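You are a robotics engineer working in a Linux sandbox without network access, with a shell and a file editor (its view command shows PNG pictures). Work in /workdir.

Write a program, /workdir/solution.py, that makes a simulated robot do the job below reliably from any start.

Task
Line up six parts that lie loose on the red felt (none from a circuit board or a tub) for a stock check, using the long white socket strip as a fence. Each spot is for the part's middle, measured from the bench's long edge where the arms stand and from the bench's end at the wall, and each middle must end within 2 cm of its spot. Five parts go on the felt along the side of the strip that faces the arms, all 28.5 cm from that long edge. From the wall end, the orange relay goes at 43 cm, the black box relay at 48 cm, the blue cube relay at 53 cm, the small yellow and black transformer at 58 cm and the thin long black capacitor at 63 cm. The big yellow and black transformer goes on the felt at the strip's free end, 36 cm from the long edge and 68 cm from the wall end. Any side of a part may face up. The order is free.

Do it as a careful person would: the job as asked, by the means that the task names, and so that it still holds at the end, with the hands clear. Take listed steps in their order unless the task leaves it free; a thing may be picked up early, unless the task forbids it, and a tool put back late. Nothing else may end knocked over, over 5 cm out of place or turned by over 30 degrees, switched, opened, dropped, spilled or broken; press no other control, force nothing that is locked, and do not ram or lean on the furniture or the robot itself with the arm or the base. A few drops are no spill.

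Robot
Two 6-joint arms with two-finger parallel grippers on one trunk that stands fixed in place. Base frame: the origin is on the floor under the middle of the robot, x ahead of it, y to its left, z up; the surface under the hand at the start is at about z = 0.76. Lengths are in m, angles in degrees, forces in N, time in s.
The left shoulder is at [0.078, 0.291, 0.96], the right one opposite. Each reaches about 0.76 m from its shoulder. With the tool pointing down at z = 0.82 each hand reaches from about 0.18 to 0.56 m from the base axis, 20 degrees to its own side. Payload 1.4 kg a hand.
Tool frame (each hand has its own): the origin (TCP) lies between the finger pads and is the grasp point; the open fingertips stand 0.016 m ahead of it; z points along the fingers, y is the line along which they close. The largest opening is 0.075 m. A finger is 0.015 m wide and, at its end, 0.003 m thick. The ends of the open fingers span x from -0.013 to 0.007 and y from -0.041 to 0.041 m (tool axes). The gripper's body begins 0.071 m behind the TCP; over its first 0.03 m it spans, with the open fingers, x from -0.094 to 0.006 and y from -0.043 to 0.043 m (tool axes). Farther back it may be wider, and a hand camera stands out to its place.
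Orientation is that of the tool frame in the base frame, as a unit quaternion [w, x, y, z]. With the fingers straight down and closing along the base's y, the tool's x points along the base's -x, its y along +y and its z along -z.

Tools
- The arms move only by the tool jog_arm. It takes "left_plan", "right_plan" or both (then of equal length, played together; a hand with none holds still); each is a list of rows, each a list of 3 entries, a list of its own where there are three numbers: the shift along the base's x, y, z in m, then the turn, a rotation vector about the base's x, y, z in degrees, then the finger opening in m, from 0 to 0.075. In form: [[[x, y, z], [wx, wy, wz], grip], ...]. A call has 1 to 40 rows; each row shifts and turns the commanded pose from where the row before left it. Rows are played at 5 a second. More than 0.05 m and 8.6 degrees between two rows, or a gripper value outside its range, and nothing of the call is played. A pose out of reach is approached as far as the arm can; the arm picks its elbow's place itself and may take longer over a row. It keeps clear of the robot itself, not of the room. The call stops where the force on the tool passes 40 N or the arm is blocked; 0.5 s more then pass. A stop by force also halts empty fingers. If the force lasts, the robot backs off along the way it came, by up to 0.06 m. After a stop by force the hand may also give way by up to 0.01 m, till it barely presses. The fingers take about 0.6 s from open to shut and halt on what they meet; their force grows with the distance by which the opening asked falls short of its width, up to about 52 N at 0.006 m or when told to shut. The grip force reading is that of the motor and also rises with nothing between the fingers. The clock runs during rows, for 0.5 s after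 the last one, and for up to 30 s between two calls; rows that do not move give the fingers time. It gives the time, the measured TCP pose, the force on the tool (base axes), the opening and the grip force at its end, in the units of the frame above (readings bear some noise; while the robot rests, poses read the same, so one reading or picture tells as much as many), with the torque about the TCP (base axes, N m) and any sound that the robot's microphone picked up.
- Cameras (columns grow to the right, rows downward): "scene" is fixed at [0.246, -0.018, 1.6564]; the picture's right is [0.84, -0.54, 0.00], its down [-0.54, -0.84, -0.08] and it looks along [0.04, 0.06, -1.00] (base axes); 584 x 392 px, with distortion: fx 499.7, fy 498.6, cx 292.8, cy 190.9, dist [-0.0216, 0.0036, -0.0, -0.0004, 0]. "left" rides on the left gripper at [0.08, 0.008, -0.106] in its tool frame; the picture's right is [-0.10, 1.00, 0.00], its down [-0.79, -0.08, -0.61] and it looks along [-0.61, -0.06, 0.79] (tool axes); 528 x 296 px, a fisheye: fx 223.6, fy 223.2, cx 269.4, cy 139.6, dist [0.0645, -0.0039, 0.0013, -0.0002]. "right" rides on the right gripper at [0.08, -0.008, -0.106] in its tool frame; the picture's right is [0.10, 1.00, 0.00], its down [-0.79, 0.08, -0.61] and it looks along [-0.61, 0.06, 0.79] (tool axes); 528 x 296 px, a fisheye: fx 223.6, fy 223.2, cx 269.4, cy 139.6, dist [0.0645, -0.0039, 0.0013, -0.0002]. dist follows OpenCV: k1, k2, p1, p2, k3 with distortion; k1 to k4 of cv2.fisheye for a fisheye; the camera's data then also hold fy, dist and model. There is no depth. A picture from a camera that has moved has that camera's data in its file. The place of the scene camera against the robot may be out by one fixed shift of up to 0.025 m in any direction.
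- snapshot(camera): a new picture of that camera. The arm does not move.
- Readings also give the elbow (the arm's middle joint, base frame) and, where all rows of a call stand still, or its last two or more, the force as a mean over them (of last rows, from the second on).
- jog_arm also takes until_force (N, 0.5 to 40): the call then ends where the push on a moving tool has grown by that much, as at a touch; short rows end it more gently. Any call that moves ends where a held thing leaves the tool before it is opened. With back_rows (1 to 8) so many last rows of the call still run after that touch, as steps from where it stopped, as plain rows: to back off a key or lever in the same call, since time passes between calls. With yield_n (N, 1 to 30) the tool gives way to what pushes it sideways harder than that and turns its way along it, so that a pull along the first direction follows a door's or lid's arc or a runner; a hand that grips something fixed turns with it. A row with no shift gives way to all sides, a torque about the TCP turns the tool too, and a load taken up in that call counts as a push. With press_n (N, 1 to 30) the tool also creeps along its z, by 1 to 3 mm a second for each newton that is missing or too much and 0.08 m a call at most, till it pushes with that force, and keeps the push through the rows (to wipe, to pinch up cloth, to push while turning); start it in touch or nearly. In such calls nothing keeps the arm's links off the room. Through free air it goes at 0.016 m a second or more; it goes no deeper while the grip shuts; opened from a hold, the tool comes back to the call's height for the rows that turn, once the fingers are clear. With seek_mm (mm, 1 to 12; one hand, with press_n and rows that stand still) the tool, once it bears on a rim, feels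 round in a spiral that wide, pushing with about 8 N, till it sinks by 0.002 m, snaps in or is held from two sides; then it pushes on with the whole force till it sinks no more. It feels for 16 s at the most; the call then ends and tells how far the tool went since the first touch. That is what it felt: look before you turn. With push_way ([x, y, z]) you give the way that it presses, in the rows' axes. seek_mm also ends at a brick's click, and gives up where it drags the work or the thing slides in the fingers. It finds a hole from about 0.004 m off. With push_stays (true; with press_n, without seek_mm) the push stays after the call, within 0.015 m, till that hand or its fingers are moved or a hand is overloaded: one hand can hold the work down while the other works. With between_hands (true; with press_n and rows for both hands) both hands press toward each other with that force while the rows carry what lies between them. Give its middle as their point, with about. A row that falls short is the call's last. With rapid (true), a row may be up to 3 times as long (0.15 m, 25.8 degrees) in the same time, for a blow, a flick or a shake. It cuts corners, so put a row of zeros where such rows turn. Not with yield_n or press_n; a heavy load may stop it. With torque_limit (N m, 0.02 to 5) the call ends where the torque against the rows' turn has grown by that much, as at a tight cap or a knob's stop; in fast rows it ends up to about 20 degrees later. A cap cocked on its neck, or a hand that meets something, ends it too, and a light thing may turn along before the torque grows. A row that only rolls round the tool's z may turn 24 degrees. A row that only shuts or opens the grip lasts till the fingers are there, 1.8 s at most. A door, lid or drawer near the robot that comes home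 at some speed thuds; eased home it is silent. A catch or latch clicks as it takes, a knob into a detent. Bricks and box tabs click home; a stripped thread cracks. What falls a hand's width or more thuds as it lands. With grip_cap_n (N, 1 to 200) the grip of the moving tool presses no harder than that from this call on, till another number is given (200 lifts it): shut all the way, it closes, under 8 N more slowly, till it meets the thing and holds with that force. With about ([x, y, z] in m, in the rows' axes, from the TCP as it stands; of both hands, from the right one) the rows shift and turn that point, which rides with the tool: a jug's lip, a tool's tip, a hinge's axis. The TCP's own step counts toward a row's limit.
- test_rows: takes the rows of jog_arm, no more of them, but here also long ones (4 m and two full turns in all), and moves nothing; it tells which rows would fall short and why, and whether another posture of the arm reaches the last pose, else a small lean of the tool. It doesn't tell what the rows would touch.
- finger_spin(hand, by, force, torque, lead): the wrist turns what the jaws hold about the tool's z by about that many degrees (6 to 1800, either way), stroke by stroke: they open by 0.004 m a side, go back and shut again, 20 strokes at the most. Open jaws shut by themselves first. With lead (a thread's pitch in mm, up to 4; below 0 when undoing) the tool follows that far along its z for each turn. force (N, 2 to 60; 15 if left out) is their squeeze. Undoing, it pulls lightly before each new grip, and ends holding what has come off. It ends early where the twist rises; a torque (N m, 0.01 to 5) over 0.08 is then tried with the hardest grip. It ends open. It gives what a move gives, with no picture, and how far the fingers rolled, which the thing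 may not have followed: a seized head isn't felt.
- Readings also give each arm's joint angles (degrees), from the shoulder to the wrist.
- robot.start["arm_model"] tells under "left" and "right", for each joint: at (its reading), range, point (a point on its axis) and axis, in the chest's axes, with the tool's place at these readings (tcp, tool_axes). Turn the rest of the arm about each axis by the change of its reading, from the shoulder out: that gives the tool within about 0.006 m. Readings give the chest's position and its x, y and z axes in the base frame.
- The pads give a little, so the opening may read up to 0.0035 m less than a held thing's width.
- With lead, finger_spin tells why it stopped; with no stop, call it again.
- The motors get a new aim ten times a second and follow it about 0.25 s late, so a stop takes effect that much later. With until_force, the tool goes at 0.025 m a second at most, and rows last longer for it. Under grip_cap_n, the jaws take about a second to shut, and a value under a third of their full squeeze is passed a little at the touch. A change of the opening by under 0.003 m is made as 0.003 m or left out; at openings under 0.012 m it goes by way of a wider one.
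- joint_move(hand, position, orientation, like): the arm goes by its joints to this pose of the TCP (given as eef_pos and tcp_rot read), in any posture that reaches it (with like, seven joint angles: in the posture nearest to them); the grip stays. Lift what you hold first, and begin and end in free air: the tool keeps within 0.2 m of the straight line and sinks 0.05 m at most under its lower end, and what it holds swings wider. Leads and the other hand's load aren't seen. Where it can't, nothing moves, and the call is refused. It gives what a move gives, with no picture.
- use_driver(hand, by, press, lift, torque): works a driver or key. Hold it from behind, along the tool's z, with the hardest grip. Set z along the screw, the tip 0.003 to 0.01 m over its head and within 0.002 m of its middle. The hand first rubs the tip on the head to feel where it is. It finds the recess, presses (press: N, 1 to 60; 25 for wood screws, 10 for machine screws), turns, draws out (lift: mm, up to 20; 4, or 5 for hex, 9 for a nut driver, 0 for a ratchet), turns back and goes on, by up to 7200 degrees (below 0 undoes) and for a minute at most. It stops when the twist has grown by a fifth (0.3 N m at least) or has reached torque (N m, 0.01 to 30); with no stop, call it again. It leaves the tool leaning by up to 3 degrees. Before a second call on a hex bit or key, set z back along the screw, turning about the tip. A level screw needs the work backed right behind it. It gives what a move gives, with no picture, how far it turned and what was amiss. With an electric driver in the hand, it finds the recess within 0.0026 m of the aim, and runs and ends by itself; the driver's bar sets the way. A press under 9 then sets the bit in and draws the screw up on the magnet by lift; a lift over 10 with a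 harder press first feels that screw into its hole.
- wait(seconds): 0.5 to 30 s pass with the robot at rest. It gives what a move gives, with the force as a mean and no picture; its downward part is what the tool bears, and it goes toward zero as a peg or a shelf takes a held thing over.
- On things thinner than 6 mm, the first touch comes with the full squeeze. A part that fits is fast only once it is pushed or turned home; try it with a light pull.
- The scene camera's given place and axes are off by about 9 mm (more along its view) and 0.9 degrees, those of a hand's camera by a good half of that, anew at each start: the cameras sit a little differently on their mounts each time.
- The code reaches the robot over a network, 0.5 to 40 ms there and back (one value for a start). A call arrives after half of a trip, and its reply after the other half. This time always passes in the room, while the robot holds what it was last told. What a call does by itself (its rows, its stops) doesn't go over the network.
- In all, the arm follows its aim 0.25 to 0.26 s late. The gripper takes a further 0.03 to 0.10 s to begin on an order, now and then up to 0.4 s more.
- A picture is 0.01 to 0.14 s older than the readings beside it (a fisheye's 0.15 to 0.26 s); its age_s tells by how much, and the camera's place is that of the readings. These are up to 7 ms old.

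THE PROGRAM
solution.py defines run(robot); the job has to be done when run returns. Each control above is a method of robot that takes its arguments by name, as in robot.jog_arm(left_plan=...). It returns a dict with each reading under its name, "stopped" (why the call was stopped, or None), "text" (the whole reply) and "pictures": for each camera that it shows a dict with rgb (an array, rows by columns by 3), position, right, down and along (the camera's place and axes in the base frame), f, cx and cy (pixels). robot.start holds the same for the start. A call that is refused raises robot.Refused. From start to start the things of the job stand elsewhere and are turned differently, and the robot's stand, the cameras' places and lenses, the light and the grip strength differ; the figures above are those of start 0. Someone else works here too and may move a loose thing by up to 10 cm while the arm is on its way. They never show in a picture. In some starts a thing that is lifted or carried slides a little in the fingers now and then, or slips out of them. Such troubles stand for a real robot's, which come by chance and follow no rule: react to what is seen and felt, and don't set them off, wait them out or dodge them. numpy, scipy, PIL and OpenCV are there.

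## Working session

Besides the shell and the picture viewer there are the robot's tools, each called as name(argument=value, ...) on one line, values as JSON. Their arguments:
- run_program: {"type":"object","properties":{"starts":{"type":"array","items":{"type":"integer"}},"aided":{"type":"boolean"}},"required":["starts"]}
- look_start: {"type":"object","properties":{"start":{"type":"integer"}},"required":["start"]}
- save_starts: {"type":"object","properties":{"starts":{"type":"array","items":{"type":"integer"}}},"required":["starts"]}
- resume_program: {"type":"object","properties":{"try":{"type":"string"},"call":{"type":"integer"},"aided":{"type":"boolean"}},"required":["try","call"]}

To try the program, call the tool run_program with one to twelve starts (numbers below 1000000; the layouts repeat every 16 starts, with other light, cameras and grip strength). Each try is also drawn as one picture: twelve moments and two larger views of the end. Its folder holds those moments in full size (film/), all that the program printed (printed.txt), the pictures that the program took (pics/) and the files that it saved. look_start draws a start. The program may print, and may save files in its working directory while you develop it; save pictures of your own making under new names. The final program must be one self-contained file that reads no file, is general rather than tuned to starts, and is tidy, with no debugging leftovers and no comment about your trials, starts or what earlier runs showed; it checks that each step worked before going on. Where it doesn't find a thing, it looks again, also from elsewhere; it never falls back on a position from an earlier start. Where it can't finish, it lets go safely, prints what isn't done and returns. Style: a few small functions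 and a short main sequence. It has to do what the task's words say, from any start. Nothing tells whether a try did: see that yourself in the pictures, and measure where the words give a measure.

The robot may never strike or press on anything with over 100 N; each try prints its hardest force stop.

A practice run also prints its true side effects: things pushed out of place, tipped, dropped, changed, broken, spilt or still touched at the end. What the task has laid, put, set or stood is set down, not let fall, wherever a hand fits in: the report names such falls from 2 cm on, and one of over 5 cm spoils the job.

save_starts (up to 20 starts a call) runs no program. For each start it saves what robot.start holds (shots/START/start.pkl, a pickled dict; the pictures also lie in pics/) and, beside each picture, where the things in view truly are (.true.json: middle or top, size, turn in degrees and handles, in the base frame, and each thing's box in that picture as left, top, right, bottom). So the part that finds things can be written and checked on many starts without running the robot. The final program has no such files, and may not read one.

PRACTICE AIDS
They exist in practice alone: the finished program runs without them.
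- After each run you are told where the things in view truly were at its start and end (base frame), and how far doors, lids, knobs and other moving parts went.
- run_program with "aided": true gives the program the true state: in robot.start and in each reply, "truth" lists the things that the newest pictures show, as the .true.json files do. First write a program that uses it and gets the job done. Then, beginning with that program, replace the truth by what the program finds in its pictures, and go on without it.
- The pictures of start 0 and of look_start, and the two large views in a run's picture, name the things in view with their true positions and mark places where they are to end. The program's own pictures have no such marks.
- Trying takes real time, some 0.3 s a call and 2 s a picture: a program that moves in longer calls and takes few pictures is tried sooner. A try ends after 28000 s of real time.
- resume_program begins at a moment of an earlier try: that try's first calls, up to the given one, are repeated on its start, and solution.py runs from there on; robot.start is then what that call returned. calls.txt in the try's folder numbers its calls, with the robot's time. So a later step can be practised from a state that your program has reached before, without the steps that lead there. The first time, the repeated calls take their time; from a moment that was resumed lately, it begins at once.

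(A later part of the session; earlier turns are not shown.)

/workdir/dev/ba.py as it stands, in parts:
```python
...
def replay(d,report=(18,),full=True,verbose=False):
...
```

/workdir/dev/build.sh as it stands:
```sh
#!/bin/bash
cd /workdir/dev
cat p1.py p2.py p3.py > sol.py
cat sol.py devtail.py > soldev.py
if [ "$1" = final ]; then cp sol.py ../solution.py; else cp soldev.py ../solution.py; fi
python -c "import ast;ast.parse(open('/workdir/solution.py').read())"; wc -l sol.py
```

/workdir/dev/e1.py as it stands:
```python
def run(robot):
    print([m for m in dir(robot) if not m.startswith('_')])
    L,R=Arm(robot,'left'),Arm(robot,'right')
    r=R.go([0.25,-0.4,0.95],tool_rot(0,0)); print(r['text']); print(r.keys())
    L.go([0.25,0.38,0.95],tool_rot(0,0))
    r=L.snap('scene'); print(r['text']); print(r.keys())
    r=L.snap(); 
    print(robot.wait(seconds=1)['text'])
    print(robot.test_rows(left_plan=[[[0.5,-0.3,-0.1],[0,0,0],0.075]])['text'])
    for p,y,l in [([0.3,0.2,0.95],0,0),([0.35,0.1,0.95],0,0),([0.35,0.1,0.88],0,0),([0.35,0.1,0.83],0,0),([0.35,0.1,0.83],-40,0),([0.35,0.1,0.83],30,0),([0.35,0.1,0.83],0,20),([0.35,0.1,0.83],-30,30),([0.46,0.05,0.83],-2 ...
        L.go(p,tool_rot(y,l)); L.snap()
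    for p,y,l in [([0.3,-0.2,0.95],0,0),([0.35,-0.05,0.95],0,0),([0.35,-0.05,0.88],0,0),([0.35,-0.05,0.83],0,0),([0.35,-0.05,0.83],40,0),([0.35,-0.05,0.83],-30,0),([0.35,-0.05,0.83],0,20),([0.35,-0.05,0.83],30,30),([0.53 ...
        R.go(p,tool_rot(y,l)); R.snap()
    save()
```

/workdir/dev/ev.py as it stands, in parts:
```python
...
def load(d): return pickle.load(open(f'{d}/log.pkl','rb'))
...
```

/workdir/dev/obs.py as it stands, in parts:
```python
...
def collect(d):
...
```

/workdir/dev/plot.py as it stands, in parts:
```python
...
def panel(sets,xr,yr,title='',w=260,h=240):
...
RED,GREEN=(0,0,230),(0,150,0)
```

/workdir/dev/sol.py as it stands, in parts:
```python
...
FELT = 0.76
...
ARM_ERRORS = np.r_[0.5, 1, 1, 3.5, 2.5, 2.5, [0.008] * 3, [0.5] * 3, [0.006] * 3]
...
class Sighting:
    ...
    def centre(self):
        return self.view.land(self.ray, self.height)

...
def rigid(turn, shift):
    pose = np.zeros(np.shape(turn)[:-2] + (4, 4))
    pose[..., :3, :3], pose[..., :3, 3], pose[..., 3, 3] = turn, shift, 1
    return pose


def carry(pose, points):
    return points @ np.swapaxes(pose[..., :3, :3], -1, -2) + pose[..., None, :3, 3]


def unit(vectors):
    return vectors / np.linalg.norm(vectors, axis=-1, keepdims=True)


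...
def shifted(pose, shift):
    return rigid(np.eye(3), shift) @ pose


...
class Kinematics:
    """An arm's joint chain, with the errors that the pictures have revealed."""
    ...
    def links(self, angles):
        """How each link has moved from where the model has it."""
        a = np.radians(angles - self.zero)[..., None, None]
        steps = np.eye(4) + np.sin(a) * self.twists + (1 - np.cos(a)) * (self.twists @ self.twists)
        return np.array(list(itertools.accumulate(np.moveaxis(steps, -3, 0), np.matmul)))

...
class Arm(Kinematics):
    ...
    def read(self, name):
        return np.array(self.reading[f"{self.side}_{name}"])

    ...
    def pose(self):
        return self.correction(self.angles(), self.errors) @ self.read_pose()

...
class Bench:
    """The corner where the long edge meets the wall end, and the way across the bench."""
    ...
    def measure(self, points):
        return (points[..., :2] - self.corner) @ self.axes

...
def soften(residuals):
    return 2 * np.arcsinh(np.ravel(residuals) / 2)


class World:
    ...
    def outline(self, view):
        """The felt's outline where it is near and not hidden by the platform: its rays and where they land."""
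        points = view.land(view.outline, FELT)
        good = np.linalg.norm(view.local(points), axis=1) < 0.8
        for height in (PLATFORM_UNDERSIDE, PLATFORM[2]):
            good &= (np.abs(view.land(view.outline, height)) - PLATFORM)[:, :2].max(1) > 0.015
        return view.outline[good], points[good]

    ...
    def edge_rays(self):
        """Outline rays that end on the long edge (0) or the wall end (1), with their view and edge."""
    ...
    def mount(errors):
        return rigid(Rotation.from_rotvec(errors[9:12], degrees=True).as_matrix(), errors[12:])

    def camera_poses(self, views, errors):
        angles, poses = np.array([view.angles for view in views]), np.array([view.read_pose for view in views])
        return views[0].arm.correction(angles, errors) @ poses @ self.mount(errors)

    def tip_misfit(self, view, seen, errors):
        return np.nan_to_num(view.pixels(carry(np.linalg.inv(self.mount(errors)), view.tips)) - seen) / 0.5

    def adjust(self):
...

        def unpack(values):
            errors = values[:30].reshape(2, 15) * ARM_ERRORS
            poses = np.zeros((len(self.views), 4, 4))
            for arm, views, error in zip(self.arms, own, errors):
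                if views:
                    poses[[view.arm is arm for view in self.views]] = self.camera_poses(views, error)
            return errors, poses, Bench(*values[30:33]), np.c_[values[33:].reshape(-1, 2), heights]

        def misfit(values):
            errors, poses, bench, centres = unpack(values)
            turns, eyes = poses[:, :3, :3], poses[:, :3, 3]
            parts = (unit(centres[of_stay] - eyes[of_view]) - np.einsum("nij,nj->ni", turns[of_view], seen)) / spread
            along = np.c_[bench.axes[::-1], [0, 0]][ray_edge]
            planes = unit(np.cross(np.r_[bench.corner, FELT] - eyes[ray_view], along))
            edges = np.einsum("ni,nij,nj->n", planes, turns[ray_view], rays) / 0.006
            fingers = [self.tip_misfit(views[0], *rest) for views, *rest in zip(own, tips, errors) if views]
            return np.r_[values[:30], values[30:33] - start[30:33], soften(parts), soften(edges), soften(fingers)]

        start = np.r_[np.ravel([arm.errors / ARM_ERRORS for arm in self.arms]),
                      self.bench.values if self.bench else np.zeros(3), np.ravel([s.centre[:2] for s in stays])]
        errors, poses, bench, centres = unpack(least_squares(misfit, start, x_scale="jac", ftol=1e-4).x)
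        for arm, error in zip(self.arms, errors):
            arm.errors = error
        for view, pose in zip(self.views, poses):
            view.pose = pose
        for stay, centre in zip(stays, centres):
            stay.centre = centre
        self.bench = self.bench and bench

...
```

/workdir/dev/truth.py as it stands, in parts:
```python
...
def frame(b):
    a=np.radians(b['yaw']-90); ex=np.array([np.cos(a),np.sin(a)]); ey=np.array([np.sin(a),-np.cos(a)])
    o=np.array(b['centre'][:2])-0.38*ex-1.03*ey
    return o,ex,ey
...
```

```bash
cd /workdir/dev; cat ba.py; cat obs.py; cat rb.py; cat w8.py; cat w3.py | head -80
```

```text
# offline replay of tracking + adjustment on cached sightings (no images)
import sys,importlib
from obs import *
import w3
np.set_printoptions(precision=1,suppress=True,linewidth=220)
SC=w3.SC
RUNS=['007_start'+x for x in ['15','9','3','7','13']]+['008_start'+x for x in ['8','15','13','2','10']]
def replay(d,report=(18,),full=True,verbose=False):
    R=collect(d); B=[i+1 for i,c in enumerate(R['views']) if c['k'] in bench_calls(d)]; report=B[-1:]; rob=Fake({'arm_model':R['model'],'chest position':R['chest']})
    w=World([Arm(rob,'left'),Arm(rob,'right')],wanted_parts()); o,ex,ey=frame(R['bench']); true={}
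    for n,c in enumerate(R['views']):
        v=View.__new__(View); v.arm=w.arms[c['side']=='right']
        v.angles,v.read_pose,v.tips,v.tip_pixels,v.lens,v.distortion,v.outline=[c[k] for k in ('angles','read_pose','tips','tip_pixels','lens','dist','outline')]
        v.pose=w.camera_poses([v],v.arm.errors)[0]
        for name,ray,centre,match,h in c['S']:
            p=w.parts[NAMES.index(name)]; s=Sighting(v,ray,h,0,match)
            if p.stay and np.linalg.norm(true[p]-centre)<0.003: p.stay.sightings.append(s)
            else: w.note(p,Stay(s.centre,[s])); true[p]=centre
        w.views.append(v)
        if n+1 in (3,6,9,12,15,18,21,24,30) or n+1==len(R['views']) : w.adjust()
        if n+1 in B: w.find_bench()
        if n+1 in report or (full and n+1==len(R['views'])):
            E=np.array([w.bench.measure(p.stay.centre)-[(true[p][:2]-o)@ex,(true[p][:2]-o)@ey] for p in w.parts if p.stay])*1000
            sp=np.array([p.spot for p in w.parts])
            print(d[4:],n+1,'uv err',E.mean(0),'sd',E.std(0),'ang %.2f'%(w.bench.values[2]-R['bench']['yaw']+90),'| z,mount L',(w.arms[0].errors*SC)[[8,12,13,14]],'R',(w.arms[1].errors*SC)[[8,12,13,14]])
            if not full and n+1==max(report): break
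    return w
if __name__=='__main__':
    for d in sys.argv[1:] or RUNS: replay(d)
# collect sightings with truth for each aided run
import sys,os
from rb import *
def collect(d):
    f=f'/workdir/runs/{d}/obs.pkl'
    if os.path.exists(f): return pickle.load(open(f,'rb'))
    w=rebuild(d); idx=[k for k,x in enumerate(w.log) if x[0]=='snapshot']; out=[]
    for v,k in zip(w.views,idx):
        th=truth(w,k+1); S=[]
        for p,ss in find_parts(v,w.parts).items():
            n=NAMES[w.parts.index(p)]
            for s in ss:
                if n in th and np.linalg.norm(s.centre-th[n]['centre'])<0.04: S.append((n,s.ray,np.array(th[n]['centre']),s.match,s.height))
        out.append(dict(k=k+1,side=v.arm.side,angles=v.angles,read_pose=v.read_pose,S=S,tips=v.tips,tip_pixels=v.tip_pixels,lens=v.lens,dist=v.distortion,outline=v.outline,prev=w.log[k-2][2][v.arm.side+'_joint angles']))
    res=dict(views=out,model=w.start['arm_model'],chest=w.start['chest position'],bench=truth(w)['repair bench'],errors={a.side:a.errors for a in w.arms})
    pickle.dump(res,open(f,'wb')); return res
if __name__=='__main__':
    for d in sys.argv[1:]: collect(d)
import pickle,cv2,numpy as np
import sol
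from sol import *
from truth import NAMES,frame
np.set_printoptions(precision=3,suppress=True,linewidth=200)
def unpack(r):
    r=dict(r)
    if r.get('pictures'): r['pictures']={c:dict(p,rgb=cv2.imdecode(np.frombuffer(p['rgb'],'u1'),1)) for c,p in r['pictures'].items()}
    return r
class Fake:
    def __init__(s,start): s.start=start
def bench_calls(d):
    import re
    return [int(re.match(r'\[ *(\d+)',l)[1]) for l in open(f'/workdir/runs/{d}/events.txt') if 'find_bench' in l]
def rebuild(d,upto=10**9,verbose=False):
    benches=bench_calls(d)
    start,log=pickle.load(open(f'/workdir/runs/{d}/log.pkl','rb'))
    rob=Fake(unpack(start)); w=World([Arm(rob,'left'),Arm(rob,'right')],wanted_parts()); last=start; w.raw=[]
    for k,(n,kw,r) in enumerate(log[:upto]):
        if n=='snapshot':
            arm=w.arms[kw['camera']=='right']; arm.reading=last; pic=unpack(r)['pictures'][arm.side]
            w.add(View(arm,pic)); w.raw.append(pic['rgb'])
            if k+1 in benches: w.find_bench()
            if verbose: print(k+1,len(w.views)-1,arm.side,[p.name[:5] for p in w.parts if p.seen_in(w.views[-1])])
        else: last=r
    for arm in w.arms: arm.reading=last
    w.start=start; w.log=log
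    return w
def truth(w,upto=0):
    th={}
    for r in [w.start]+[x[2] for x in w.log[:upto]]:
        for t in r.get('truth') or []: th[t['name']]=t
    return th
def show_room(w,name='t.png',extra=()):
    im=np.clip(128+w.room*4000,0,255).astype('u1'); im=cv2.cvtColor(im,cv2.COLOR_GRAY2BGR); im[w.room<0]=(0,0,120)
    for p in [p.stay.centre for p in w.parts if p.stay]+list(extra):
        i,j=(np.array(p[:2])-FLOOR_PLAN[0,0])/CELL; cv2.circle(im,(int(j),int(i)),2,(0,200,0),-1)
    cv2.imwrite(name,cv2.resize(im[::-1,::-1],None,fx=2,fy=2,interpolation=0))
from w7 import *
import sys
jobs=[(d,s) for d in RUNS[:5] for s in ('left','right')][int(sys.argv[1])::2]
for d,side in jobs:
    out=[]
    for extra in ['gain','tilt sag','tilt gain','tilt glare','tilt lens','tilt sag gain glare']:
        a,b,c,n,m,p=fit(d,side,extra); out.append(f"   {extra}:{a+b+c:.0f} off{p[:6].round(1)}"+''.join(v for k,v in {'lens':' lens'+str((p[15:20]*[100,20,1,1,100]).round(1)),'sag':' sag'+str(p[21:25].round(1)),'tilt':' tilt'+str(p[26:28]),'glare':' gl[%.1f]'%(p[28]*223),'gain':' gain'+str((p[29:]*100).round(1))}.items() if k in extra))
    print(d[4:],side[0],'\n'+'\n'.join(out),flush=True)
import sys
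from obs import *
np.set_printoptions(precision=1,suppress=True,linewidth=200)
SC=np.r_[[1]*6,[1000]*3,[1]*3,[1000]*3]
def fit(d,side,verbose):
    R=collect(d); K=Kinematics(R['model'][side],np.array(R['chest'])); V=[v for v in R['views'] if v['side']==side and v['S']]
    A=np.array([v['angles'] for v in V]); P=np.array([v['read_pose'] for v in V])
    iv=np.array([i for i,v in enumerate(V) for s in v['S']]); rays=np.array([s[1] for v in V for s in v['S']]); C=np.array([np.r_[s[2][:2],s[4]] for v in V for s in v['S']])
    allv=[v for v in R['views'] if v['side']==side]
    tips=np.ma.median(np.ma.masked_invalid([v['tip_pixels'] for v in allv]),0).filled(np.nan)
    vw=View.__new__(View); vw.lens,vw.distortion,vw.tips=allv[0]['lens'],allv[0]['dist'],allv[0]['tips']
    def poses(e): return K.correction(A,e)@P@World.mount(e)
    def res(x):
        e=x*ARM_ERRORS; T=poses(e)[iv]; dd=C-T[:,:3,3]; n=np.linalg.norm(dd,axis=1,keepdims=True)
        r=(dd/n-np.einsum('nij,nj->ni',T[:,:3,:3],rays))/np.hypot(0.003,0.0008/n)
        t=np.nan_to_num(vw.pixels(carry(np.linalg.inv(World.mount(e)),vw.tips))-tips)/0.5
        return np.r_[x,soften(r),soften(t)]
    e=least_squares(res,np.zeros(15)).x*ARM_ERRORS
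    T=poses(e)[iv]; way=np.einsum('nij,nj->ni',T[:,:3,:3],rays); L=T[:,:3,3]+way*((C[:,2]-T[:,2,3])/way[:,2])[:,None]
    r=(L-C)[:,:2]*1000
    print(d,side,len(V),'fit',e*SC,'rms',np.sqrt((r**2).mean(0)));print('             BA ',R['errors'][side]*SC)
    if not verbose: return e
    if verbose:
        for i,v in enumerate(V): print('  ',v['k'],v['angles'],'n',(iv==i).sum(),'mean',r[iv==i].mean(0),'sd',r[iv==i].std(0),'moved',np.abs(np.array(v['prev'])[K.joints]-v['angles']).max().round(2))
if __name__=='__main__':
  fit('007_start15','left',True)
  for d in ['15','9','3','7','13']:
    for s in ['left','right']: fit('007_start'+d,s,False)
```

```bash
cd /workdir/dev; cat w7.py; ./build.sh; time python ba.py
```

```text
import sys
from obs import *
from ba import RUNS
np.set_printoptions(precision=2,suppress=True,linewidth=220)
SC=np.r_[[1]*6,[1000]*3,[1]*3,[1000]*3]
def setup(d,side):
    R=collect(d); K=Kinematics(R['model'][side],np.array(R['chest'])); V=[v for v in R['views'] if v['side']==side]
    o,ex,ey=frame(R['bench']); B=Bench(*o,R['bench']['yaw']-90)
    A=np.array([v['angles'] for v in V]); P=np.array([v['read_pose'] for v in V])
    iv=np.array([i for i,v in enumerate(V) for s in v['S']]); rays=np.array([s[1] for v in V for s in v['S']]); C=np.array([np.r_[s[2][:2],s[4]] for v in V for s in v['S']])
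    tips=np.ma.median(np.ma.masked_invalid([v['tip_pixels'] for v in V]),0).filled(np.nan)
    vw=View.__new__(View); vw.lens,vw.distortion,vw.tips=V[0]['lens'],V[0]['dist'],V[0]['tips']
    return R,K,V,B,A,P,iv,rays,C,tips,vw
def gravity(K,A):
    # lever of the hand's weight about each joint
    L=K.links(A); tool=L[-1]@K.tool; com=carry(tool,np.array([[0,0,-0.1]]))[:,0]
    axes=np.einsum("jnab,jb->nja",L[...,:3,:3],K.axes); pts=np.einsum("jnab,jb->nja",L[...,:3,:],np.c_[K.points,np.ones(6)])
    return -np.cross(axes,com[:,None]-pts)[...,2]
def fit(d,side,extra):
    R,K,V,B,A,P,iv,rays,C,tips,vw=setup(d,side); G=gravity(K,A); G0=gravity(K,K.zero[None])
    S=np.r_[ARM_ERRORS,np.array([0.02,0.02,4,4,0.02])*('lens' in extra),np.array([0,5,5,10,10,0])*('sag' in extra),np.array([1,1])*('tilt' in extra),0.005*('glare' in extra),np.array([0.02]*6)*('gain' in extra)]+1e-12
    def poses(p):
        dA=(G-G0)*p[20:26]+(A-K.zero)*p[29:35]
        T=K.true_links(A+dA,p[:15])[-1]@np.linalg.inv(K.links(A)[-1])@P@World.mount(p[:15])
        Rt=Rotation.from_rotvec([p[26],p[27],0],degrees=True).as_matrix(); c=np.array([0.35,0,0.76])
        return rigid(Rt,c-Rt@c)@T
    def warp(r,p):
        a=np.arctan2(np.hypot(r[:,0],r[:,1]),r[:,2]); xy=r[:,:2]/np.hypot(r[:,0],r[:,1])[:,None]*a[:,None]
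        xy=xy*(1+p[15]+np.array([0,0.2*p[16]])+p[19]*(a[:,None]**2-0.5))+p[17:19]/223.6; a=np.linalg.norm(xy,axis=1,keepdims=True)
        return np.c_[xy/a*np.sin(a),np.cos(a)]
    er=ev=ee=None
    tr=vw.rays(np.nan_to_num(tips,nan=100)); 
    def parts(x):
        p=x*S; T=poses(p); dd=C-T[iv,:3,3]; n=np.linalg.norm(dd,axis=1,keepdims=True)
        r=(dd/n-np.einsum('nij,nj->ni',T[iv,:3,:3],warp(rays,p)))/np.hypot(0.003,0.0008/n)
        t=(unit(carry(np.linalg.inv(World.mount(p[:15])),vw.tips))-warp(tr,p))*223.6/0.5*np.isfinite(tips[:,:1])
        e=np.zeros(0)
        if er is not None:
            planes=unit(np.cross(np.r_[B.corner,FELT]-T[ev,:3,3],np.c_[B.axes[::-1],[0,0]][ee])); planes*=-np.sign(planes[:,2:])
            e=(np.einsum("ni,nij,nj->n",planes,T[ev,:3,:3],warp(er,p))-p[28]*ee)/0.006
        return r,t,e
    res=lambda x:np.r_[x,np.concatenate([soften(a) for a in parts(x)])]
    x=np.zeros(len(S))
    for it in range(3):
        x=least_squares(res,x).x; T=poses(x*S); F=[]
        if it==2: break
        for k,c in enumerate(V):
            v=View.__new__(View); v.outline=warp(c['outline'],x*S); v.pose=T[k]
            r_,pts=World.outline(None,v); keep=[np.argmin(np.abs(v.outline-q).sum(1)) for q in r_]; r_=c['outline'][keep]; off=B.measure(pts); eye=B.measure(T[k][:3,3])
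            for edge in np.nonzero(eye>0.005)[0]:
                on=(np.abs(off[:,edge])<0.025)&(off[:,1-edge]>0.03); F.append(np.c_[r_[on],np.tile((k,edge),(on.sum(),1))])
        F=np.concatenate(F); er,ev,ee=F[:,:3],F[:,3].astype(int),F[:,4].astype(int)
    r,t,e=parts(x); return (soften(r)**2).sum(),(soften(e)**2).sum(),(x**2).sum(),len(r),len(e),x*S
if __name__=='__main__':
  for d in RUNS[:5]:
    for side in ('left','right'):
        out=[]
        for extra in ['','lens','sag','tilt','glare','gain']:
            a,b,c,n,m,p=fit(d,side,extra); out.append(f"{extra}:{a+b+c:.0f}"+{'':f'({n},{m})','lens':str(p[15:20]*[100,20,1,1,100]),'sag':str(p[21:25].round(1)),'tilt':str(p[26:28]),'glare':'[%.1f]'%(p[28]*223),'gain':''}[extra])
        print(d[4:],side[0],' '.join(out),flush=True)
893 sol.py
start15 18 uv err [1.7 2.3] sd [1.7 1.2] ang -0.31 | z,mount L [ 1.5 -3.8 -3.5 14.2] R [-0.1  5.9  3.8 -2.3]
start15 64 uv err [2.  2.9] sd [1.8 1. ] ang -0.47 | z,mount L [ 0.1 -3.3 -3.6 10.4] R [ 0.6  6.3  4.2 -3.5]
start9 18 uv err [ 0.5 -4.5] sd [0.3 0.7] ang -0.53 | z,mount L [ 1.9 -1.3 -0.6  1.6] R [ 2.3  4.2  3.1 -4.1]
start9 39 uv err [ 2.8 -1.3] sd [0.8 1.5] ang -0.27 | z,mount L [ 3.2 -1.2 -0.1  1.2] R [ 1.9  4.   3.  -4.1]
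start3 18 uv err [ 1.4 -2. ] sd [1.2 1.7] ang -0.34 | z,mount L [ 1.4 -1.  -8.5  0.8] R [ 3.1 -0.7 -4.4  2. ]
start3 34 uv err [ 2.4 -0.1] sd [0.6 1.6] ang -0.12 | z,mount L [ 0.4 -2.  -8.6 -0.8] R [ 2.  -0.7 -4.3  1.5]
start7 18 uv err [ 1.  -4.6] sd [1.6 1.4] ang -0.08 | z,mount L [ 3.9 -0.4 -1.1 -1.2] R [ 4.4  8.3 -0.1 -4.3]
start7 41 uv err [ 1.7 -2.1] sd [0.8 0.5] ang 0.05 | z,mount L [ 5.  -0.4 -1.  -1.2] R [ 3.6  8.6 -0.4 -4.5]
start13 18 uv err [ 1.2 -6.2] sd [2.2 1.2] ang -0.87 | z,mount L [-1.7  0.4 -3.4 -7.1] R [ 4.4  0.5 -4.   3.2]
start13 33 uv err [ 3.9 -5.3] sd [2.1 0.8] ang -0.51 | z,mount L [-1.3 -0.1 -2.9 -7.4] R [ 3.1  0.1 -3.6  2.9]
start8 24 uv err [-1.2  0.1] sd [1.2 0.6] ang -1.01 | z,mount L [ 1.5  1.6 -6.2 -5.9] R [-4.1 -1.6  0.4  0.5]
start8 30 uv err [-1.   8.4] sd [1.3 0.6] ang -0.96 | z,mount L [ 1.9  1.4 -6.5 -6.4] R [-5.  -1.3  0.3  0.8]
start15 18 uv err [0.7 2.5] sd [1.6 1.1] ang -0.19 | z,mount L [ 1.8 -4.2 -3.3 14.2] R [-0.5  6.1  3.6 -2.2]
start15 24 uv err [1.3 9.1] sd [1.5 1.3] ang -0.08 | z,mount L [ 2.1 -4.2 -3.5 13.5] R [-0.9  6.1  3.8 -2.5]
start13 18 uv err [ 1.5 -4.8] sd [2.2 1.4] ang -0.73 | z,mount L [-1.6  1.  -3.5 -7.3] R [ 4.4  0.1 -3.8  2.4]
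start13 24 uv err [ 2.6 -5.8] sd [2.4 1.5] ang -0.35 | z,mount L [-2.1  1.6 -3.2 -8.8] R [ 4.5 -0.3 -3.6  1.7]
start2 18 uv err [ 1.7 -2.5] sd [0.6 0.8] ang -0.54 | z,mount L [ 1.6 -6.1 -5.8 -1.3] R [ 2.5 -4.  -4.6 -8.1]
start2 24 uv err [ 1.9 -2. ] sd [0.5 0.7] ang -0.44 | z,mount L [ 2.3 -6.1 -5.8 -1.5] R [ 1.9 -4.3 -4.9 -8.8]
start10 18 uv err [-0.1 -0.4] sd [1.2 1.1] ang 0.02 | z,mount L [ 2.   0.5 -1.7  5.1] R [ 2.2 -2.3 -1.3  7.7]
start10 24 uv err [ 0.1 -0.6] sd [1.1 0.9] ang 0.06 | z,mount L [ 1.5  0.5 -1.6  5. ] R [ 2.2 -2.3 -1.1  7.9]
real	0m28.236s
user	0m42.265s
sys	0m2.477s
```

```bash
cd /workdir/dev; cat touchtail.py; echo ------; cat w6.py; echo ------; cat w5.py; echo -----; cat w4.py; ls ../runs
```

```text
def _touch(robot):
    world = World([Arm(robot, "left"), Arm(robot, "right")], wanted_parts())
    get_bearings(world)
    world.map_obstacles()
    part = world.parts[1]
    rng = np.random.default_rng(0)
    for arm in world.arms:
        for lean in (5, 20, 35):
            places = world.bench.locate(np.c_[rng.uniform(0.03, 0.29, 300), rng.uniform(0.38, 0.78, 300)])
            poses = grip_poses(part, places, rng.uniform(-90, 90, 300), np.full(300, lean))
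            cost = reach_cost(world, arm, poses) + 100 * (world.clearance(carry(poses, hand_points(0.02, 0.01)), None) < 0.008)
            k = np.argmin(np.where(cost < 3, rng.random(300), 1e3 + cost))
            if cost[k] > 10:
                continue
            goal = poses[k]
            look_from(world, arm, hover(goal))
            arm.set_fingers(0.02)
            arm.move(raised(goal, 0.036))
            arm.move(raised(goal, 0.015), step=0.012, within=0.004)
            arm.move(raised(goal, 0.006), step=0.004, within=0.002)
            out = []
            for _ in range(9):
                ok = arm.jog([([0, 0, -0.0025], [0, 0, 0]), STILL])
                out.append(f"{(arm.pose() - goal)[2, 3] * 1000 + 2:.1f}/{arm.read('wrist_force')[2]:.0f}")
                if arm.read('wrist_force')[2] > 16:
                    break
            print(arm.side[0], _pose(goal), " ".join(out))
            arm.move(raised(goal, 0.036))
            arm.move(hover(goal))


_run = _touch
------
import sys,io,contextlib
from obs import *
import w3
np.set_printoptions(precision=1,suppress=True,linewidth=220)
for d in sys.argv[1:]:
    R=collect(d); o,ex,ey=frame(R['bench']); B=Bench(*o,R['bench']['yaw']-90)
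    for side in ('left','right'):
        with contextlib.redirect_stdout(io.StringIO()): e=w3.fit(d,side,False)
        K=Kinematics(R['model'][side],np.array(R['chest']))
        for c in R['views']:
            if c['side']!=side: continue
            v=View.__new__(View); v.outline=c['outline']; v.lens,v.distortion=c['lens'],c['dist']; v.pose=K.correction(c['angles'],e)@c['read_pose']@World.mount(e)
            rays,pts=World.outline(None,v); off=B.measure(pts); on=(np.abs(off[:,1])<0.025)&(off[:,0]>0.03)
            if on.any(): print(d,side[0],c['k'],'eye',B.measure(v.pose[:3,3])*100,'%.0f'%(v.pose[2,3]*100-76),' '.join(f"{u*100:.0f}:{w*1000:.0f}" for u,w in off[on]),'px',v.pixels(rays[on]).mean(0).round())
------
# angular residual of outline rays against the true edges, with arm errors fitted to the truth
import sys,io,contextlib
from obs import *
import w3
from plot import *
rows=[]
for d in ['007_start'+x for x in ['15','9','3','7','13']]:
    R=collect(d); o,ex,ey=frame(R['bench']); B=Bench(*o,R['bench']['yaw']-90); row=[]
    for side in ('left','right'):
        with contextlib.redirect_stdout(io.StringIO()): e=w3.fit(d,side,False)
        K=Kinematics(R['model'][side],np.array(R['chest'])); P={0:[],1:[]}
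        for c in R['views']:
            if c['side']!=side: continue
            v=View.__new__(View); v.outline=c['outline']; v.pose=K.correction(c['angles'],e)@c['read_pose']@World.mount(e)
            rays,pts=World.outline(None,v); off=B.measure(pts); eye=B.measure(v.pose[:3,3])
            for edge in np.nonzero(eye>0.005)[0]:
                on=(np.abs(off[:,edge])<0.02)&(off[:,1-edge]>0.03)
                way=rays[on]@v.pose[:3,:3].T; n=unit(np.cross(np.r_[B.corner,FELT]-v.pose[:3,3],np.r_[B.axes[::-1][edge],0])); n*=-np.sign(n[2])
                P[edge]+=list(zip(np.linalg.norm(pts[on]-v.pose[:3,3],axis=1),way@n*223.6))
        row.append(panel([(*np.reshape(P[0],(-1,2)).T,GREEN),(*np.reshape(P[1],(-1,2)).T,RED)],(0,1),(-5,5),f'{d[4:]} {side} L{np.median(np.reshape(P[0],(-1,2))[:,1]):.2f} W{np.median(np.reshape(P[1],(-1,2))[:,1]):.2f}'))
    rows.append(np.vstack(row))
cv2.imwrite('t.png',np.hstack(rows))
-----
from rb import *
import w3
np.set_printoptions(precision=1,suppress=True,linewidth=220)
old=World.add
def add(w,v):
    old(w,v)
    if v.arm.side=='left': print(len(w.views)-1,v.arm.errors*w3.SC,[(p.name[:5],len(p.stay.sightings)) for p in w.parts if p.seen_in(v)])
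World.add=add
w=rebuild('007_start15',177)
for st in w.stays:
    print(np.round(st.centre*1000),' '.join(f"{w.views.index(s.view)}{s.view.arm.side[0]}:{np.round((s.centre-st.centre)[:2]*1000).astype(int)}" for s in st.sightings))
rays,rv,re=w.edge_rays()
for k in np.unique(rv):
    for e in (0,1):
        m=(rv==k)&(re==e)
        if m.any():
            o=w.bench.measure(w.views[k].land(rays[m],FELT)); print(k,w.views[k].arm.side,e,m.sum(),'off %.1f sd %.1f'%(o[:,e].mean()*1000,o[:,e].std()*1000),'along',o[:,1-e].min().round(2),o[:,1-e].max().round(2))
002_start7
003_start0
005_start12
005_start4
005_start5
005_start7
006_start0
007_start13
007_start15
007_start3
007_start7
007_start8
007_start9
008_start10
008_start13
008_start15
008_start2
008_start8
```

```bash
cd /workdir/dev; for d in 8 15 13 2 10; do echo == $d; head -8 ../runs/008_start$d/printed.txt; done
```

```text
== 8
l [431, 209, 779] [3, 5, 0] 7.3/2 3.6/2 2.8/3 2.7/4 2.6/5 2.4/7 2.1/8 2.0/9 1.8/11
l [409, 213, 779] [-66, 20, 0] 5.7/-2 5.7/0 4.9/-0 4.4/2 2.8/2 2.5/4 2.4/7 2.3/7 2.3/10
l [376, 138, 779] [-18, 35, 0] 5.3/2 2.7/2 2.5/7 2.4/9 2.2/14 2.1/16 1.9/17
r [362, 40, 779] [37, 5, 0] 7.7/1 5.6/2 1.9/2 0.9/2 -1.9/3 -2.1/4 -2.1/4 -2.3/5 -2.4/6
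r [350, 84, 779] [-24, 20, 0] 4.5/2 0.6/1 -0.7/3 -0.8/3 -0.9/5 -1.0/5 -1.1/5 -1.2/7 -1.5/7
r [366, 89, 779] [77, 35, 0] 5.3/2 2.1/2 0.1/2 -0.5/3 -0.7/5 -0.8/4 -1.0/7 -1.1/8 -1.3/8
calls 197 views 30 transfers 0 stops 0 robot 302s real 305s
== 15
l [291, 189, 779] [61, 5, 0] 5.9/2 2.9/1 1.7/5 1.5/7 1.3/9 1.3/12 1.1/13 0.9/17
l [332, -27, 779] [-66, 20, 0] 5.2/2 5.1/4 4.9/5 4.8/6 4.7/7 4.4/9 4.4/10 4.1/12 4.0/13
l [357, -20, 779] [-46, 35, 0] 5.1/2 4.6/3 4.3/6 4.1/8 4.0/9 3.8/12 3.7/14 3.5/15 3.3/16
r [416, -53, 779] [0, 5, 0] 5.5/1 4.2/0 0.5/3 0.3/4 0.1/4 -0.2/4 -0.5/6 -0.9/7 -1.0/8
r [298, -54, 779] [73, 20, 0] 5.3/2 3.5/3 2.2/3 1.9/6 1.5/8 1.3/10 1.0/12 0.9/15 0.6/17
r [401, -41, 779] [-3, 35, 0] 5.6/2 3.2/2 0.8/3 0.5/4 0.3/6 0.2/8 -0.1/10 -0.2/11 -0.5/13
calls 176 views 24 transfers 0 stops 0 robot 257s real 265s
== 13
l [334, -59, 779] [-90, 5, 0] 6.1/0 4.0/1 3.0/2 0.9/1 -1.2/2 -1.5/3 -1.6/4 -1.7/5 -1.7/6
l [417, -12, 779] [-15, 20, 0] 4.3/2 2.6/1 -0.3/1 -2.8/2 -3.8/4 -3.9/5 -4.2/5 -4.3/5 -4.3/8
l [435, -62, 779] [-47, 35, 0] 5.0/-0 4.8/-0 5.1/2 5.2/2 4.9/2 0.8/1 -0.4/2 -2.0/4 -2.2/4
r [426, -31, 779] [80, 5, 0] 8.7/-2 8.0/-1 7.8/0 6.8/1 6.2/1 5.8/2 4.0/1 2.2/3 1.7/4
r [288, -64, 779] [72, 20, 0] 7.2/2 5.5/4 5.2/6 5.2/7 5.0/9 4.9/13 4.8/14 4.5/17
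r [421, -46, 779] [18, 35, 0] 5.5/1 3.2/2 3.0/4 2.8/5 2.5/8 2.3/10 2.1/10 1.8/13 1.6/15
calls 178 views 24 transfers 0 stops 0 robot 252s real 260s
== 2
l [299, 10, 779] [-13, 5, 0] 5.8/1 5.7/2 5.6/3 5.6/4 5.3/5 5.1/7 5.0/7 4.9/9 4.8/10
l [434, -100, 779] [-66, 20, 0] 6.7/1 5.7/1 5.5/4 5.5/3 5.4/6 5.2/6 5.2/7 5.1/6 4.9/6
l [458, -93, 779] [-46, 35, 0] 5.1/-1 5.0/-1 5.0/0 5.6/1 6.1/1 4.6/3 4.4/4 4.3/5 4.1/6
r [274, -75, 779] [79, 5, 0] 5.8/1 3.9/2 3.8/5 3.7/6 3.7/8 3.6/9 3.5/12 3.4/14 3.3/15
r [347, 63, 779] [72, 20, 0] 5.3/1 4.2/2 3.0/3 3.0/5 2.8/6 2.8/6 2.6/8 2.5/9 2.5/10
r [395, -150, 779] [36, 35, 0] 6.4/2 4.3/3 2.0/2 1.1/5 1.1/8 1.0/11 0.8/14 0.9/16
calls 180 views 24 transfers 0 stops 0 robot 250s real 255s
== 10
l [363, -20, 779] [-41, 5, 0] 6.8/2 4.0/1 3.6/3 3.5/5 3.4/5 3.3/7 3.2/6 3.0/9 3.0/9
l [386, -47, 779] [-66, 20, 0] 4.4/-0 4.3/2 4.1/3 4.4/3 4.3/4 4.0/5 3.9/6 3.7/7 3.4/8
l [310, 226, 779] [48, 35, 0] 8.3/2 8.7/2 6.4/1 4.2/2 1.9/2 0.5/5 0.4/8 0.4/11 -0.0/16
r [404, -98, 779] [-6, 5, 0] 5.7/1 2.8/1 0.4/3 0.4/3 0.3/4 0.3/5 0.2/8 0.1/8 0.0/8
r [386, -107, 779] [33, 20, 0] 7.0/0 5.1/3 2.2/2 1.0/2 1.0/5 0.9/5 0.7/7 0.6/9 0.5/11
r [350, -95, 779] [36, 35, 0] 5.3/2 3.5/3 1.7/4 1.6/8 1.5/11 1.4/14 1.2/17
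calls 177 views 24 transfers 0 stops 0 robot 252s real 265s
```

```bash
cd /workdir/dev; python - <<'EOF'
import re
s=open('p2.py').read()
old=s[s.index("        def unpack(values):"):s.index("        errors, poses, bench, centres = unpack(least_squares")]
new='''        def unpack(values):
            errors, corner, places = np.split(values, [count, count + 3])
            errors = errors.reshape(2, -1) * ARM_ERRORS
            poses = np.zeros((len(self.views), 4, 4))
            for arm, views, error in zip(self.arms, own, errors):
                if views:
                    poses[[view.arm is arm for view in self.views]] = self.camera_poses(views, error)
            return errors, poses, Bench(*corner), np.c_[places.reshape(-1, 2), heights]

        def misfit(values):
            errors, poses, bench, centres = unpack(values)
            turns, eyes = poses[:, :3, :3], poses[:, :3, 3]
            parts = (unit(centres[of_stay] - eyes[of_view]) - np.einsum("nij,nj->ni", turns[of_view], seen)) / spread
            along = np.c_[bench.axes[::-1], [0, 0]][ray_edge]
            planes = unit(np.cross(np.r_[bench.corner, FELT] - eyes[ray_view], along))
            edges = np.einsum("ni,nij,nj->n", planes, turns[ray_view], rays) / 0.006
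            fingers = [self.tip_misfit(views[0], *rest) for views, *rest in zip(own, tips, errors) if views]
            return np.r_[values[:count], bench.values - corner, soften(parts), soften(edges), soften(fingers)]

        count, corner = 2 * len(ARM_ERRORS), self.bench.values if self.bench else np.zeros(3)
        start = np.r_[np.ravel([arm.errors / ARM_ERRORS for arm in self.arms]), corner,
                      np.ravel([stay.centre[:2] for stay in stays])]
'''
s=s.replace(old,new).replace("errors[9:12], degrees=True).as_matrix(), errors[12:])","errors[9:12], degrees=True).as_matrix(), errors[12:15])")
open('p2.py','w').write(s)
EOF
./build.sh
cat > ba2.py <<'EOF'
import sys,io,contextlib
import sol,obs,ba,rb,w3
from obs import *
np.set_printoptions(precision=1,suppress=True,linewidth=220)
BASE=sol.ARM_ERRORS.copy()
def touches(d):
    start,log=pickle.load(open(f'/workdir/runs/{d}/log.pkl','rb')); out=[]
    istouch=lambda c:c[0]=='jog_arm' and any(len(v)==2 and v[0][0]==[0,0,-0.0025] for k,v in c[1].items() if 'plan' in k)
    for a,b in zip(log,log[1:]):
        if istouch(a) and not istouch(b): out.append(('left' if 'left_plan' in a[1] else 'right',{k:v for k,v in a[2].items() if k!='pictures'}))
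    return out
TOUCH={d:touches(d) for d in ba.RUNS if d.startswith('008')}
def variant(tilt=(0,0),st=0,gain=0,sg=0,sag=(0,)*6):
    E=np.r_[BASE,[st+1e-9]*2,sg+1e-9] if st or sg else BASE
    sol.ARM_ERRORS=E; ba.SC=np.r_[w3.SC,[1]*(len(E)-15)]
    G=np.array([-0.2,0.2,-0.5,-1.1,-1.4,0])/100
    def true_links(self,angles,errors):
        ex=errors[15:] if len(errors)>15 else np.zeros(3)
        drift=(self.links(self.zero+errors[:6])[-1]@self.tool-self.tool)[:3,3]
        L=shifted(self.links(angles+errors[:6]+(gain+ex[2])*G*(angles-self.zero)),errors[6:9]-drift)
        Rt=Rotation.from_rotvec([tilt[0]+ex[0],tilt[1]+ex[1],0],degrees=True).as_matrix(); c=np.array([0.35,0,0.76])
        return rigid(Rt,c-Rt@c)@L
    sol.Kinematics.true_links=true_links
def score(label):
    U=[];A=[];Z=[];U0=[]
    for d in ba.RUNS:
        buf=io.StringIO()
        with contextlib.redirect_stdout(buf): w=ba.replay(d)
        import re
        L=buf.getvalue().strip().split('\n'); f=lambda l:[float(x) for x in re.search(r'err \[(.*?)\]',l)[1].split()]
        U0.append(f(L[0]));U.append(f(L[-1])); A.append(float(re.search(r'ang (\S+)',L[-1])[1]))
        for side,r in TOUCH.get(d,[]):
            arm=w.arms[side=='right']; arm.reading=r
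            p=carry(arm.pose(),np.array([[0.007,0.01,0.016],[0.007,-0.01,0.016],[-0.013,0.01,0.016],[-0.013,-0.01,0.016]])); Z.append((p[:,2].min()-FELT)*1000)
    U,U0,A,Z=map(np.array,(U,U0,A,Z))
    print(label,'| first',U0.mean(0),U0.std(0),'| last',U.mean(0),U.std(0),'max',np.abs(U).max(0),'ang %.2f %.2f'%(A.mean(),A.std()),'| tip %.1f sd %.1f [%.1f %.1f]'%(Z.mean(),Z.std(),Z.min(),Z.max()),flush=True)
if __name__=='__main__':
    V=[dict(),dict(tilt=(.3,-.75)),dict(gain=1),dict(tilt=(.3,-.75),gain=1),dict(tilt=(0,0),st=0.7),dict(tilt=(.3,-.75),st=0.4),dict(tilt=(.3,-.75),st=0.4,gain=1),dict(tilt=(0,0),st=0.7,sg=1)]
    for v in V[int(sys.argv[1])::2]:
        variant(**v); score(v)
EOF
export OMP_NUM_THREADS=1 OPENBLAS_NUM_THREADS=1; (python ba2.py 0 > o0.txt 2>&1 & python ba2.py 1 > o1.txt 2>&1; wait); cat o0.txt o1.txt
```

```text
895 sol.py
{} | first [ 0.8 -2. ] [0.9 2.9] | last [1.8 0.3] [1.3 4.8] max [3.9 9.1] ang -0.31 0.29 | tip 1.1 sd 2.0 [-3.2 4.4]
{'gain': 1} | first [ 0.3 -2.9] [2.6 3.8] | last [ 0.3 -1.5] [1.1 4.6] max [2.2 6.9] ang -0.32 0.32 | tip 0.7 sd 1.9 [-2.4 4.4]
{'tilt': (0, 0), 'st': 0.7} | first [-0.6  1. ] [1.1 3.1] | last [0.5 3.6] [1.1 3.6] max [ 2.2 10. ] ang -0.21 0.26 | tip 0.9 sd 1.4 [-1.9 3.6]
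{'tilt': (0.3, -0.75), 'st': 0.4, 'gain': 1} | first [-1.5  0.2] [0.7 2.8] | last [-1.2  1.5] [0.8 2.9] max [2.3 6.6] ang -0.22 0.26 | tip 0.1 sd 1.3 [-2.5 2.9]
{'tilt': (0.3, -0.75)} | first [-0.4  0.2] [0.8 2.7] | last [0.4 2.5] [1.2 3.1] max [2.3 9.2] ang -0.23 0.27 | tip 0.6 sd 1.4 [-1.7 3.5]
{'tilt': (0.3, -0.75), 'gain': 1} | first [ 1.4 -0.5] [8.2 3.2] | last [2.  0.4] [8.9 3.1] max [28.7  6.8] ang -0.30 0.27 | tip 0.1 sd 1.5 [-2.3 2.9]
{'tilt': (0.3, -0.75), 'st': 0.4} | first [-0.6  1.3] [0.8 2.9] | last [0.2 3.7] [1.1 3.3] max [2.  9.2] ang -0.21 0.25 | tip 0.6 sd 1.3 [-1.8 3.4]
{'tilt': (0, 0), 'st': 0.7, 'sg': 1} | first [-1.4 -0.2] [0.9 3. ] | last [-1.1  1.3] [1.  3.5] max [2.5 7.8] ang -0.22 0.27 | tip 0.4 sd 1.3 [-2.6 2.9]
```

```bash
cd /workdir/dev; export OMP_NUM_THREADS=1 OPENBLAS_NUM_THREADS=1; cat > x1.py <<'EOF'
from ba2 import *
variant(tilt=(.3,-.75),gain=1)
for d in ba.RUNS: ba.replay(d)
EOF
python x1.py
```

```text
start15 18 uv err [-0.8  4.3] sd [1.1 0.8] ang -0.32 | z,mount L [ 1.3 -3.5 -3.9 14.8] R [-0.6  6.   3.1 -1.2]
start15 64 uv err [-1.9 -0.3] sd [0.7 0.5] ang -0.34 | z,mount L [-0.  -3.1 -3.8 13.5] R [ 0.1  5.9  3.4 -1.1]
start9 18 uv err [-1.1 -3.5] sd [0.6 1.1] ang -0.54 | z,mount L [ 0.6 -1.3 -1.1  2.7] R [ 0.9  4.   2.2 -2.4]
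start9 39 uv err [-0.2 -2.5] sd [1.  0.8] ang -0.36 | z,mount L [ 1.9 -0.9 -0.7  3.4] R [ 0.7  3.5  1.9 -1.9]
start3 18 uv err [-1.2 -3.2] sd [0.9 0.9] ang -0.15 | z,mount L [ 0.4 -1.1 -8.9  2.6] R [ 1.5 -0.6 -5.3  2.9]
start3 34 uv err [-0.7 -2.3] sd [0.7 1.1] ang -0.09 | z,mount L [-0.1 -1.2 -8.9  1.7] R [ 1.5 -0.8 -5.2  3.1]
start7 18 uv err [26.1  2.6] sd [0.9 0.7] ang -0.25 | z,mount L [ 2.7 -0.6 -2.  -0.2] R [ 2.5  8.1 -0.8 -2.3]
start7 41 uv err [28.7  2.7] sd [0.7 0.4] ang -0.50 | z,mount L [ 4.3 -0.4 -1.9 -0. ] R [ 3.   8.3 -0.9 -1.9]
start13 18 uv err [-1.4 -4.1] sd [1.2 0.3] ang -0.70 | z,mount L [-1.2 -0.3 -3.5 -3.9] R [ 3.7  0.9 -4.4  5. ]
start13 33 uv err [-0.  -1.3] sd [1.2 0.4] ang -0.30 | z,mount L [-0.3 -0.3 -3.  -4.4] R [ 3.7  0.7 -4.1  5.3]
start8 24 uv err [-2.6 -0.3] sd [1.2 0.6] ang -0.95 | z,mount L [ 1.1  1.6 -7.  -5. ] R [-3.1 -1.7 -0.2  1.6]
start8 30 uv err [-2.7  2.7] sd [1.1 0.5] ang -0.91 | z,mount L [ 1.3  1.5 -7.1 -4.9] R [-3.7 -1.5 -0.4  2.1]
start15 18 uv err [-0.8  3.2] sd [1.2 0.7] ang -0.41 | z,mount L [ 1.1 -3.9 -3.8 14.9] R [-1.   6.2  2.7 -1.3]
start15 24 uv err [-0.8  6.8] sd [1.1 0.8] ang -0.22 | z,mount L [ 1.4 -3.9 -3.9 14.6] R [-0.7  6.1  3.  -1.1]
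start13 18 uv err [-1.1 -2.8] sd [1.2 0.4] ang -0.60 | z,mount L [-0.8 -0.2 -3.6 -3.8] R [ 4.1  0.6 -4.3  4.6]
start13 24 uv err [-0.4 -2.7] sd [1.3 0.6] ang -0.20 | z,mount L [-1.   0.  -3.3 -5.1] R [ 4.5  0.3 -4.   4.7]
start2 18 uv err [-0.6 -3.8] sd [0.5 0.7] ang -0.51 | z,mount L [-0.2 -6.2 -6.2  0.5] R [ 0.6 -4.  -5.4 -6.5]
start2 24 uv err [-0.1 -2.6] sd [0.5 0.5] ang -0.34 | z,mount L [ 0.7 -6.3 -6.1  0.3] R [ 1.1 -4.2 -5.5 -6.7]
start10 18 uv err [-2.1  2.3] sd [0.6 0.9] ang 0.08 | z,mount L [ 0.7  0.4 -2.2  6.3] R [ 0.4 -2.3 -2.1  8.5]
start10 24 uv err [-1.8  3.2] sd [0.7 0.8] ang 0.21 | z,mount L [ 1.2  0.5 -1.9  6.3] R [ 1.1 -2.4 -1.8  8.9]
```

```bash
cd /workdir/dev; export OMP_NUM_THREADS=1 OPENBLAS_NUM_THREADS=1; cat plot.py; cat > x1.py <<'EOF'
from ba2 import *
from plot import *
variant(tilt=(.3,-.75),gain=1)
old=World.adjust
def adj(w):
    b=w.bench and w.bench.values.copy(); n=np.bincount(w.edge_rays()[2],minlength=2); old(w)
    if w.bench: print(len(w.views),b*[1000,1000,1],'->',w.bench.values*[1000,1000,1],n)
World.adjust=adj
d='007_start7'
w=ba.replay(d,full=False)
R=collect(d); o,ex,ey=frame(R['bench']); B=Bench(*o,R['bench']['yaw']-90); print(B.values)
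S=[]
for v in w.views:
    p=B.measure(w.outline(v)[1]); eye=B.measure(v.pose[:3,3]); print(v.arm.side,eye*1000,(np.abs(p[:,0])<0.04).sum(),np.median(p[np.abs(p[:,0])<0.04,0])*1000)
    S.append((p[:,1],p[:,0],GREEN if eye[0]>0.005 else RED))
cv2.imwrite('t.png',cv2.resize(np.vstack([panel(S,(-0.1,1.1),(-0.1,0.1),'uv'),panel(S,(-0.1,1.1),(-0.1,0.7),'uv')]),None,fx=2,fy=2))
EOF
python x1.py
```

```text
import cv2,numpy as np
def panel(sets,xr,yr,title='',w=260,h=240):
    im=np.full((h,w,3),255,'u1')
    f=lambda x,y:(int((x-xr[0])/(xr[1]-xr[0])*(w-1)),int((yr[1]-y)/(yr[1]-yr[0])*(h-1)))
    for x in np.linspace(*xr,6)[:-1]: cv2.line(im,f(x,yr[0]),f(x,yr[1]),(220,220,220)); cv2.putText(im,'%.2g'%x,(f(x,0)[0]+1,h-3),0,.33,(0,0,0))
    for y in np.linspace(*yr,6)[1:-1]: cv2.line(im,f(xr[0],y),f(xr[1],y),(220,220,220)); cv2.putText(im,'%.2g'%y,(1,f(0,y)[1]),0,.33,(0,0,0))
    for X,Y,c in sets:
        for x,y in zip(X,Y):
            if np.isfinite(x+y): cv2.circle(im,f(np.clip(x,*xr),np.clip(y,*yr)),1,c,-1)
    cv2.putText(im,title,(20,12),0,.4,(0,0,0)); cv2.rectangle(im,(0,0),(w-1,h-1),(0,0,0))
    return im
RED,GREEN=(0,0,230),(0,150,0)
6 [754.8 298.  -46. ] -> [783.3 273.9 -45.8] [19 33]
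9 [783.3 273.9 -45.8] -> [751.9 268.4 -45.2] [59 25]
12 [751.9 268.4 -45.2] -> [762.9 284.4 -44.7] [73 86]
15 [762.9 284.4 -44.7] -> [766.2 290.9 -44.6] [74 83]
18 [766.2 290.9 -44.6] -> [767.2 288.2 -44.8] [74 84]
18 [749.5 304.1 -45. ] -> [751.7 306.2 -45.3] [ 0 96]
start7 18 uv err [26.1  2.6] sd [0.9 0.7] ang -0.25 | z,mount L [ 2.7 -0.6 -2.  -0.2] R [ 2.5  8.1 -0.8 -2.3]
[  0.8   0.3 -45. ]
left [-333.   354.6] 40 -31.78284056100837
left [-305.1  455.8] 28 -29.62926387051919
left [-197.6  492.5] 16 -18.27527671049356
right [-81.6 594.2] 11 -7.27328940005893
right [-47.9 689.7] 18 -4.662553114902745
right [ 53.9 720.9] 20 0.28073499253313416
right [155.8 662.3] 15 0.47616096576045647
right [134.3 760.7] 3 -1.7240597682842915
right [240.9 731.5] 23 1.3495217506127066
right [ 38.8 560.3] 0 nan
right [-31.9 721.3] 12 -4.181662993319283
right [168.8 648.5] 20 -1.1827537121201326
left [-165.5  488.4] 47 -23.328992128924366
left [-166.2  542. ] 39 -23.758820701039387
left [-161.4  635. ] 23 -17.729231030904657
left [-124.7  410.8] 18 -14.0055472274954
left [-140.1  498.6] 18 -18.64666937080627
left [-146.1  507.5] 16 -14.737702966260182
numpy/_core/fromnumeric.py:3860: RuntimeWarning: Mean of empty slice.
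  return _methods._mean(a, axis=axis, dtype=dtype,
numpy/_core/_methods.py:144: RuntimeWarning: invalid value encountered in scalar divide
  ret = ret.dtype.type(ret / rcount)
```

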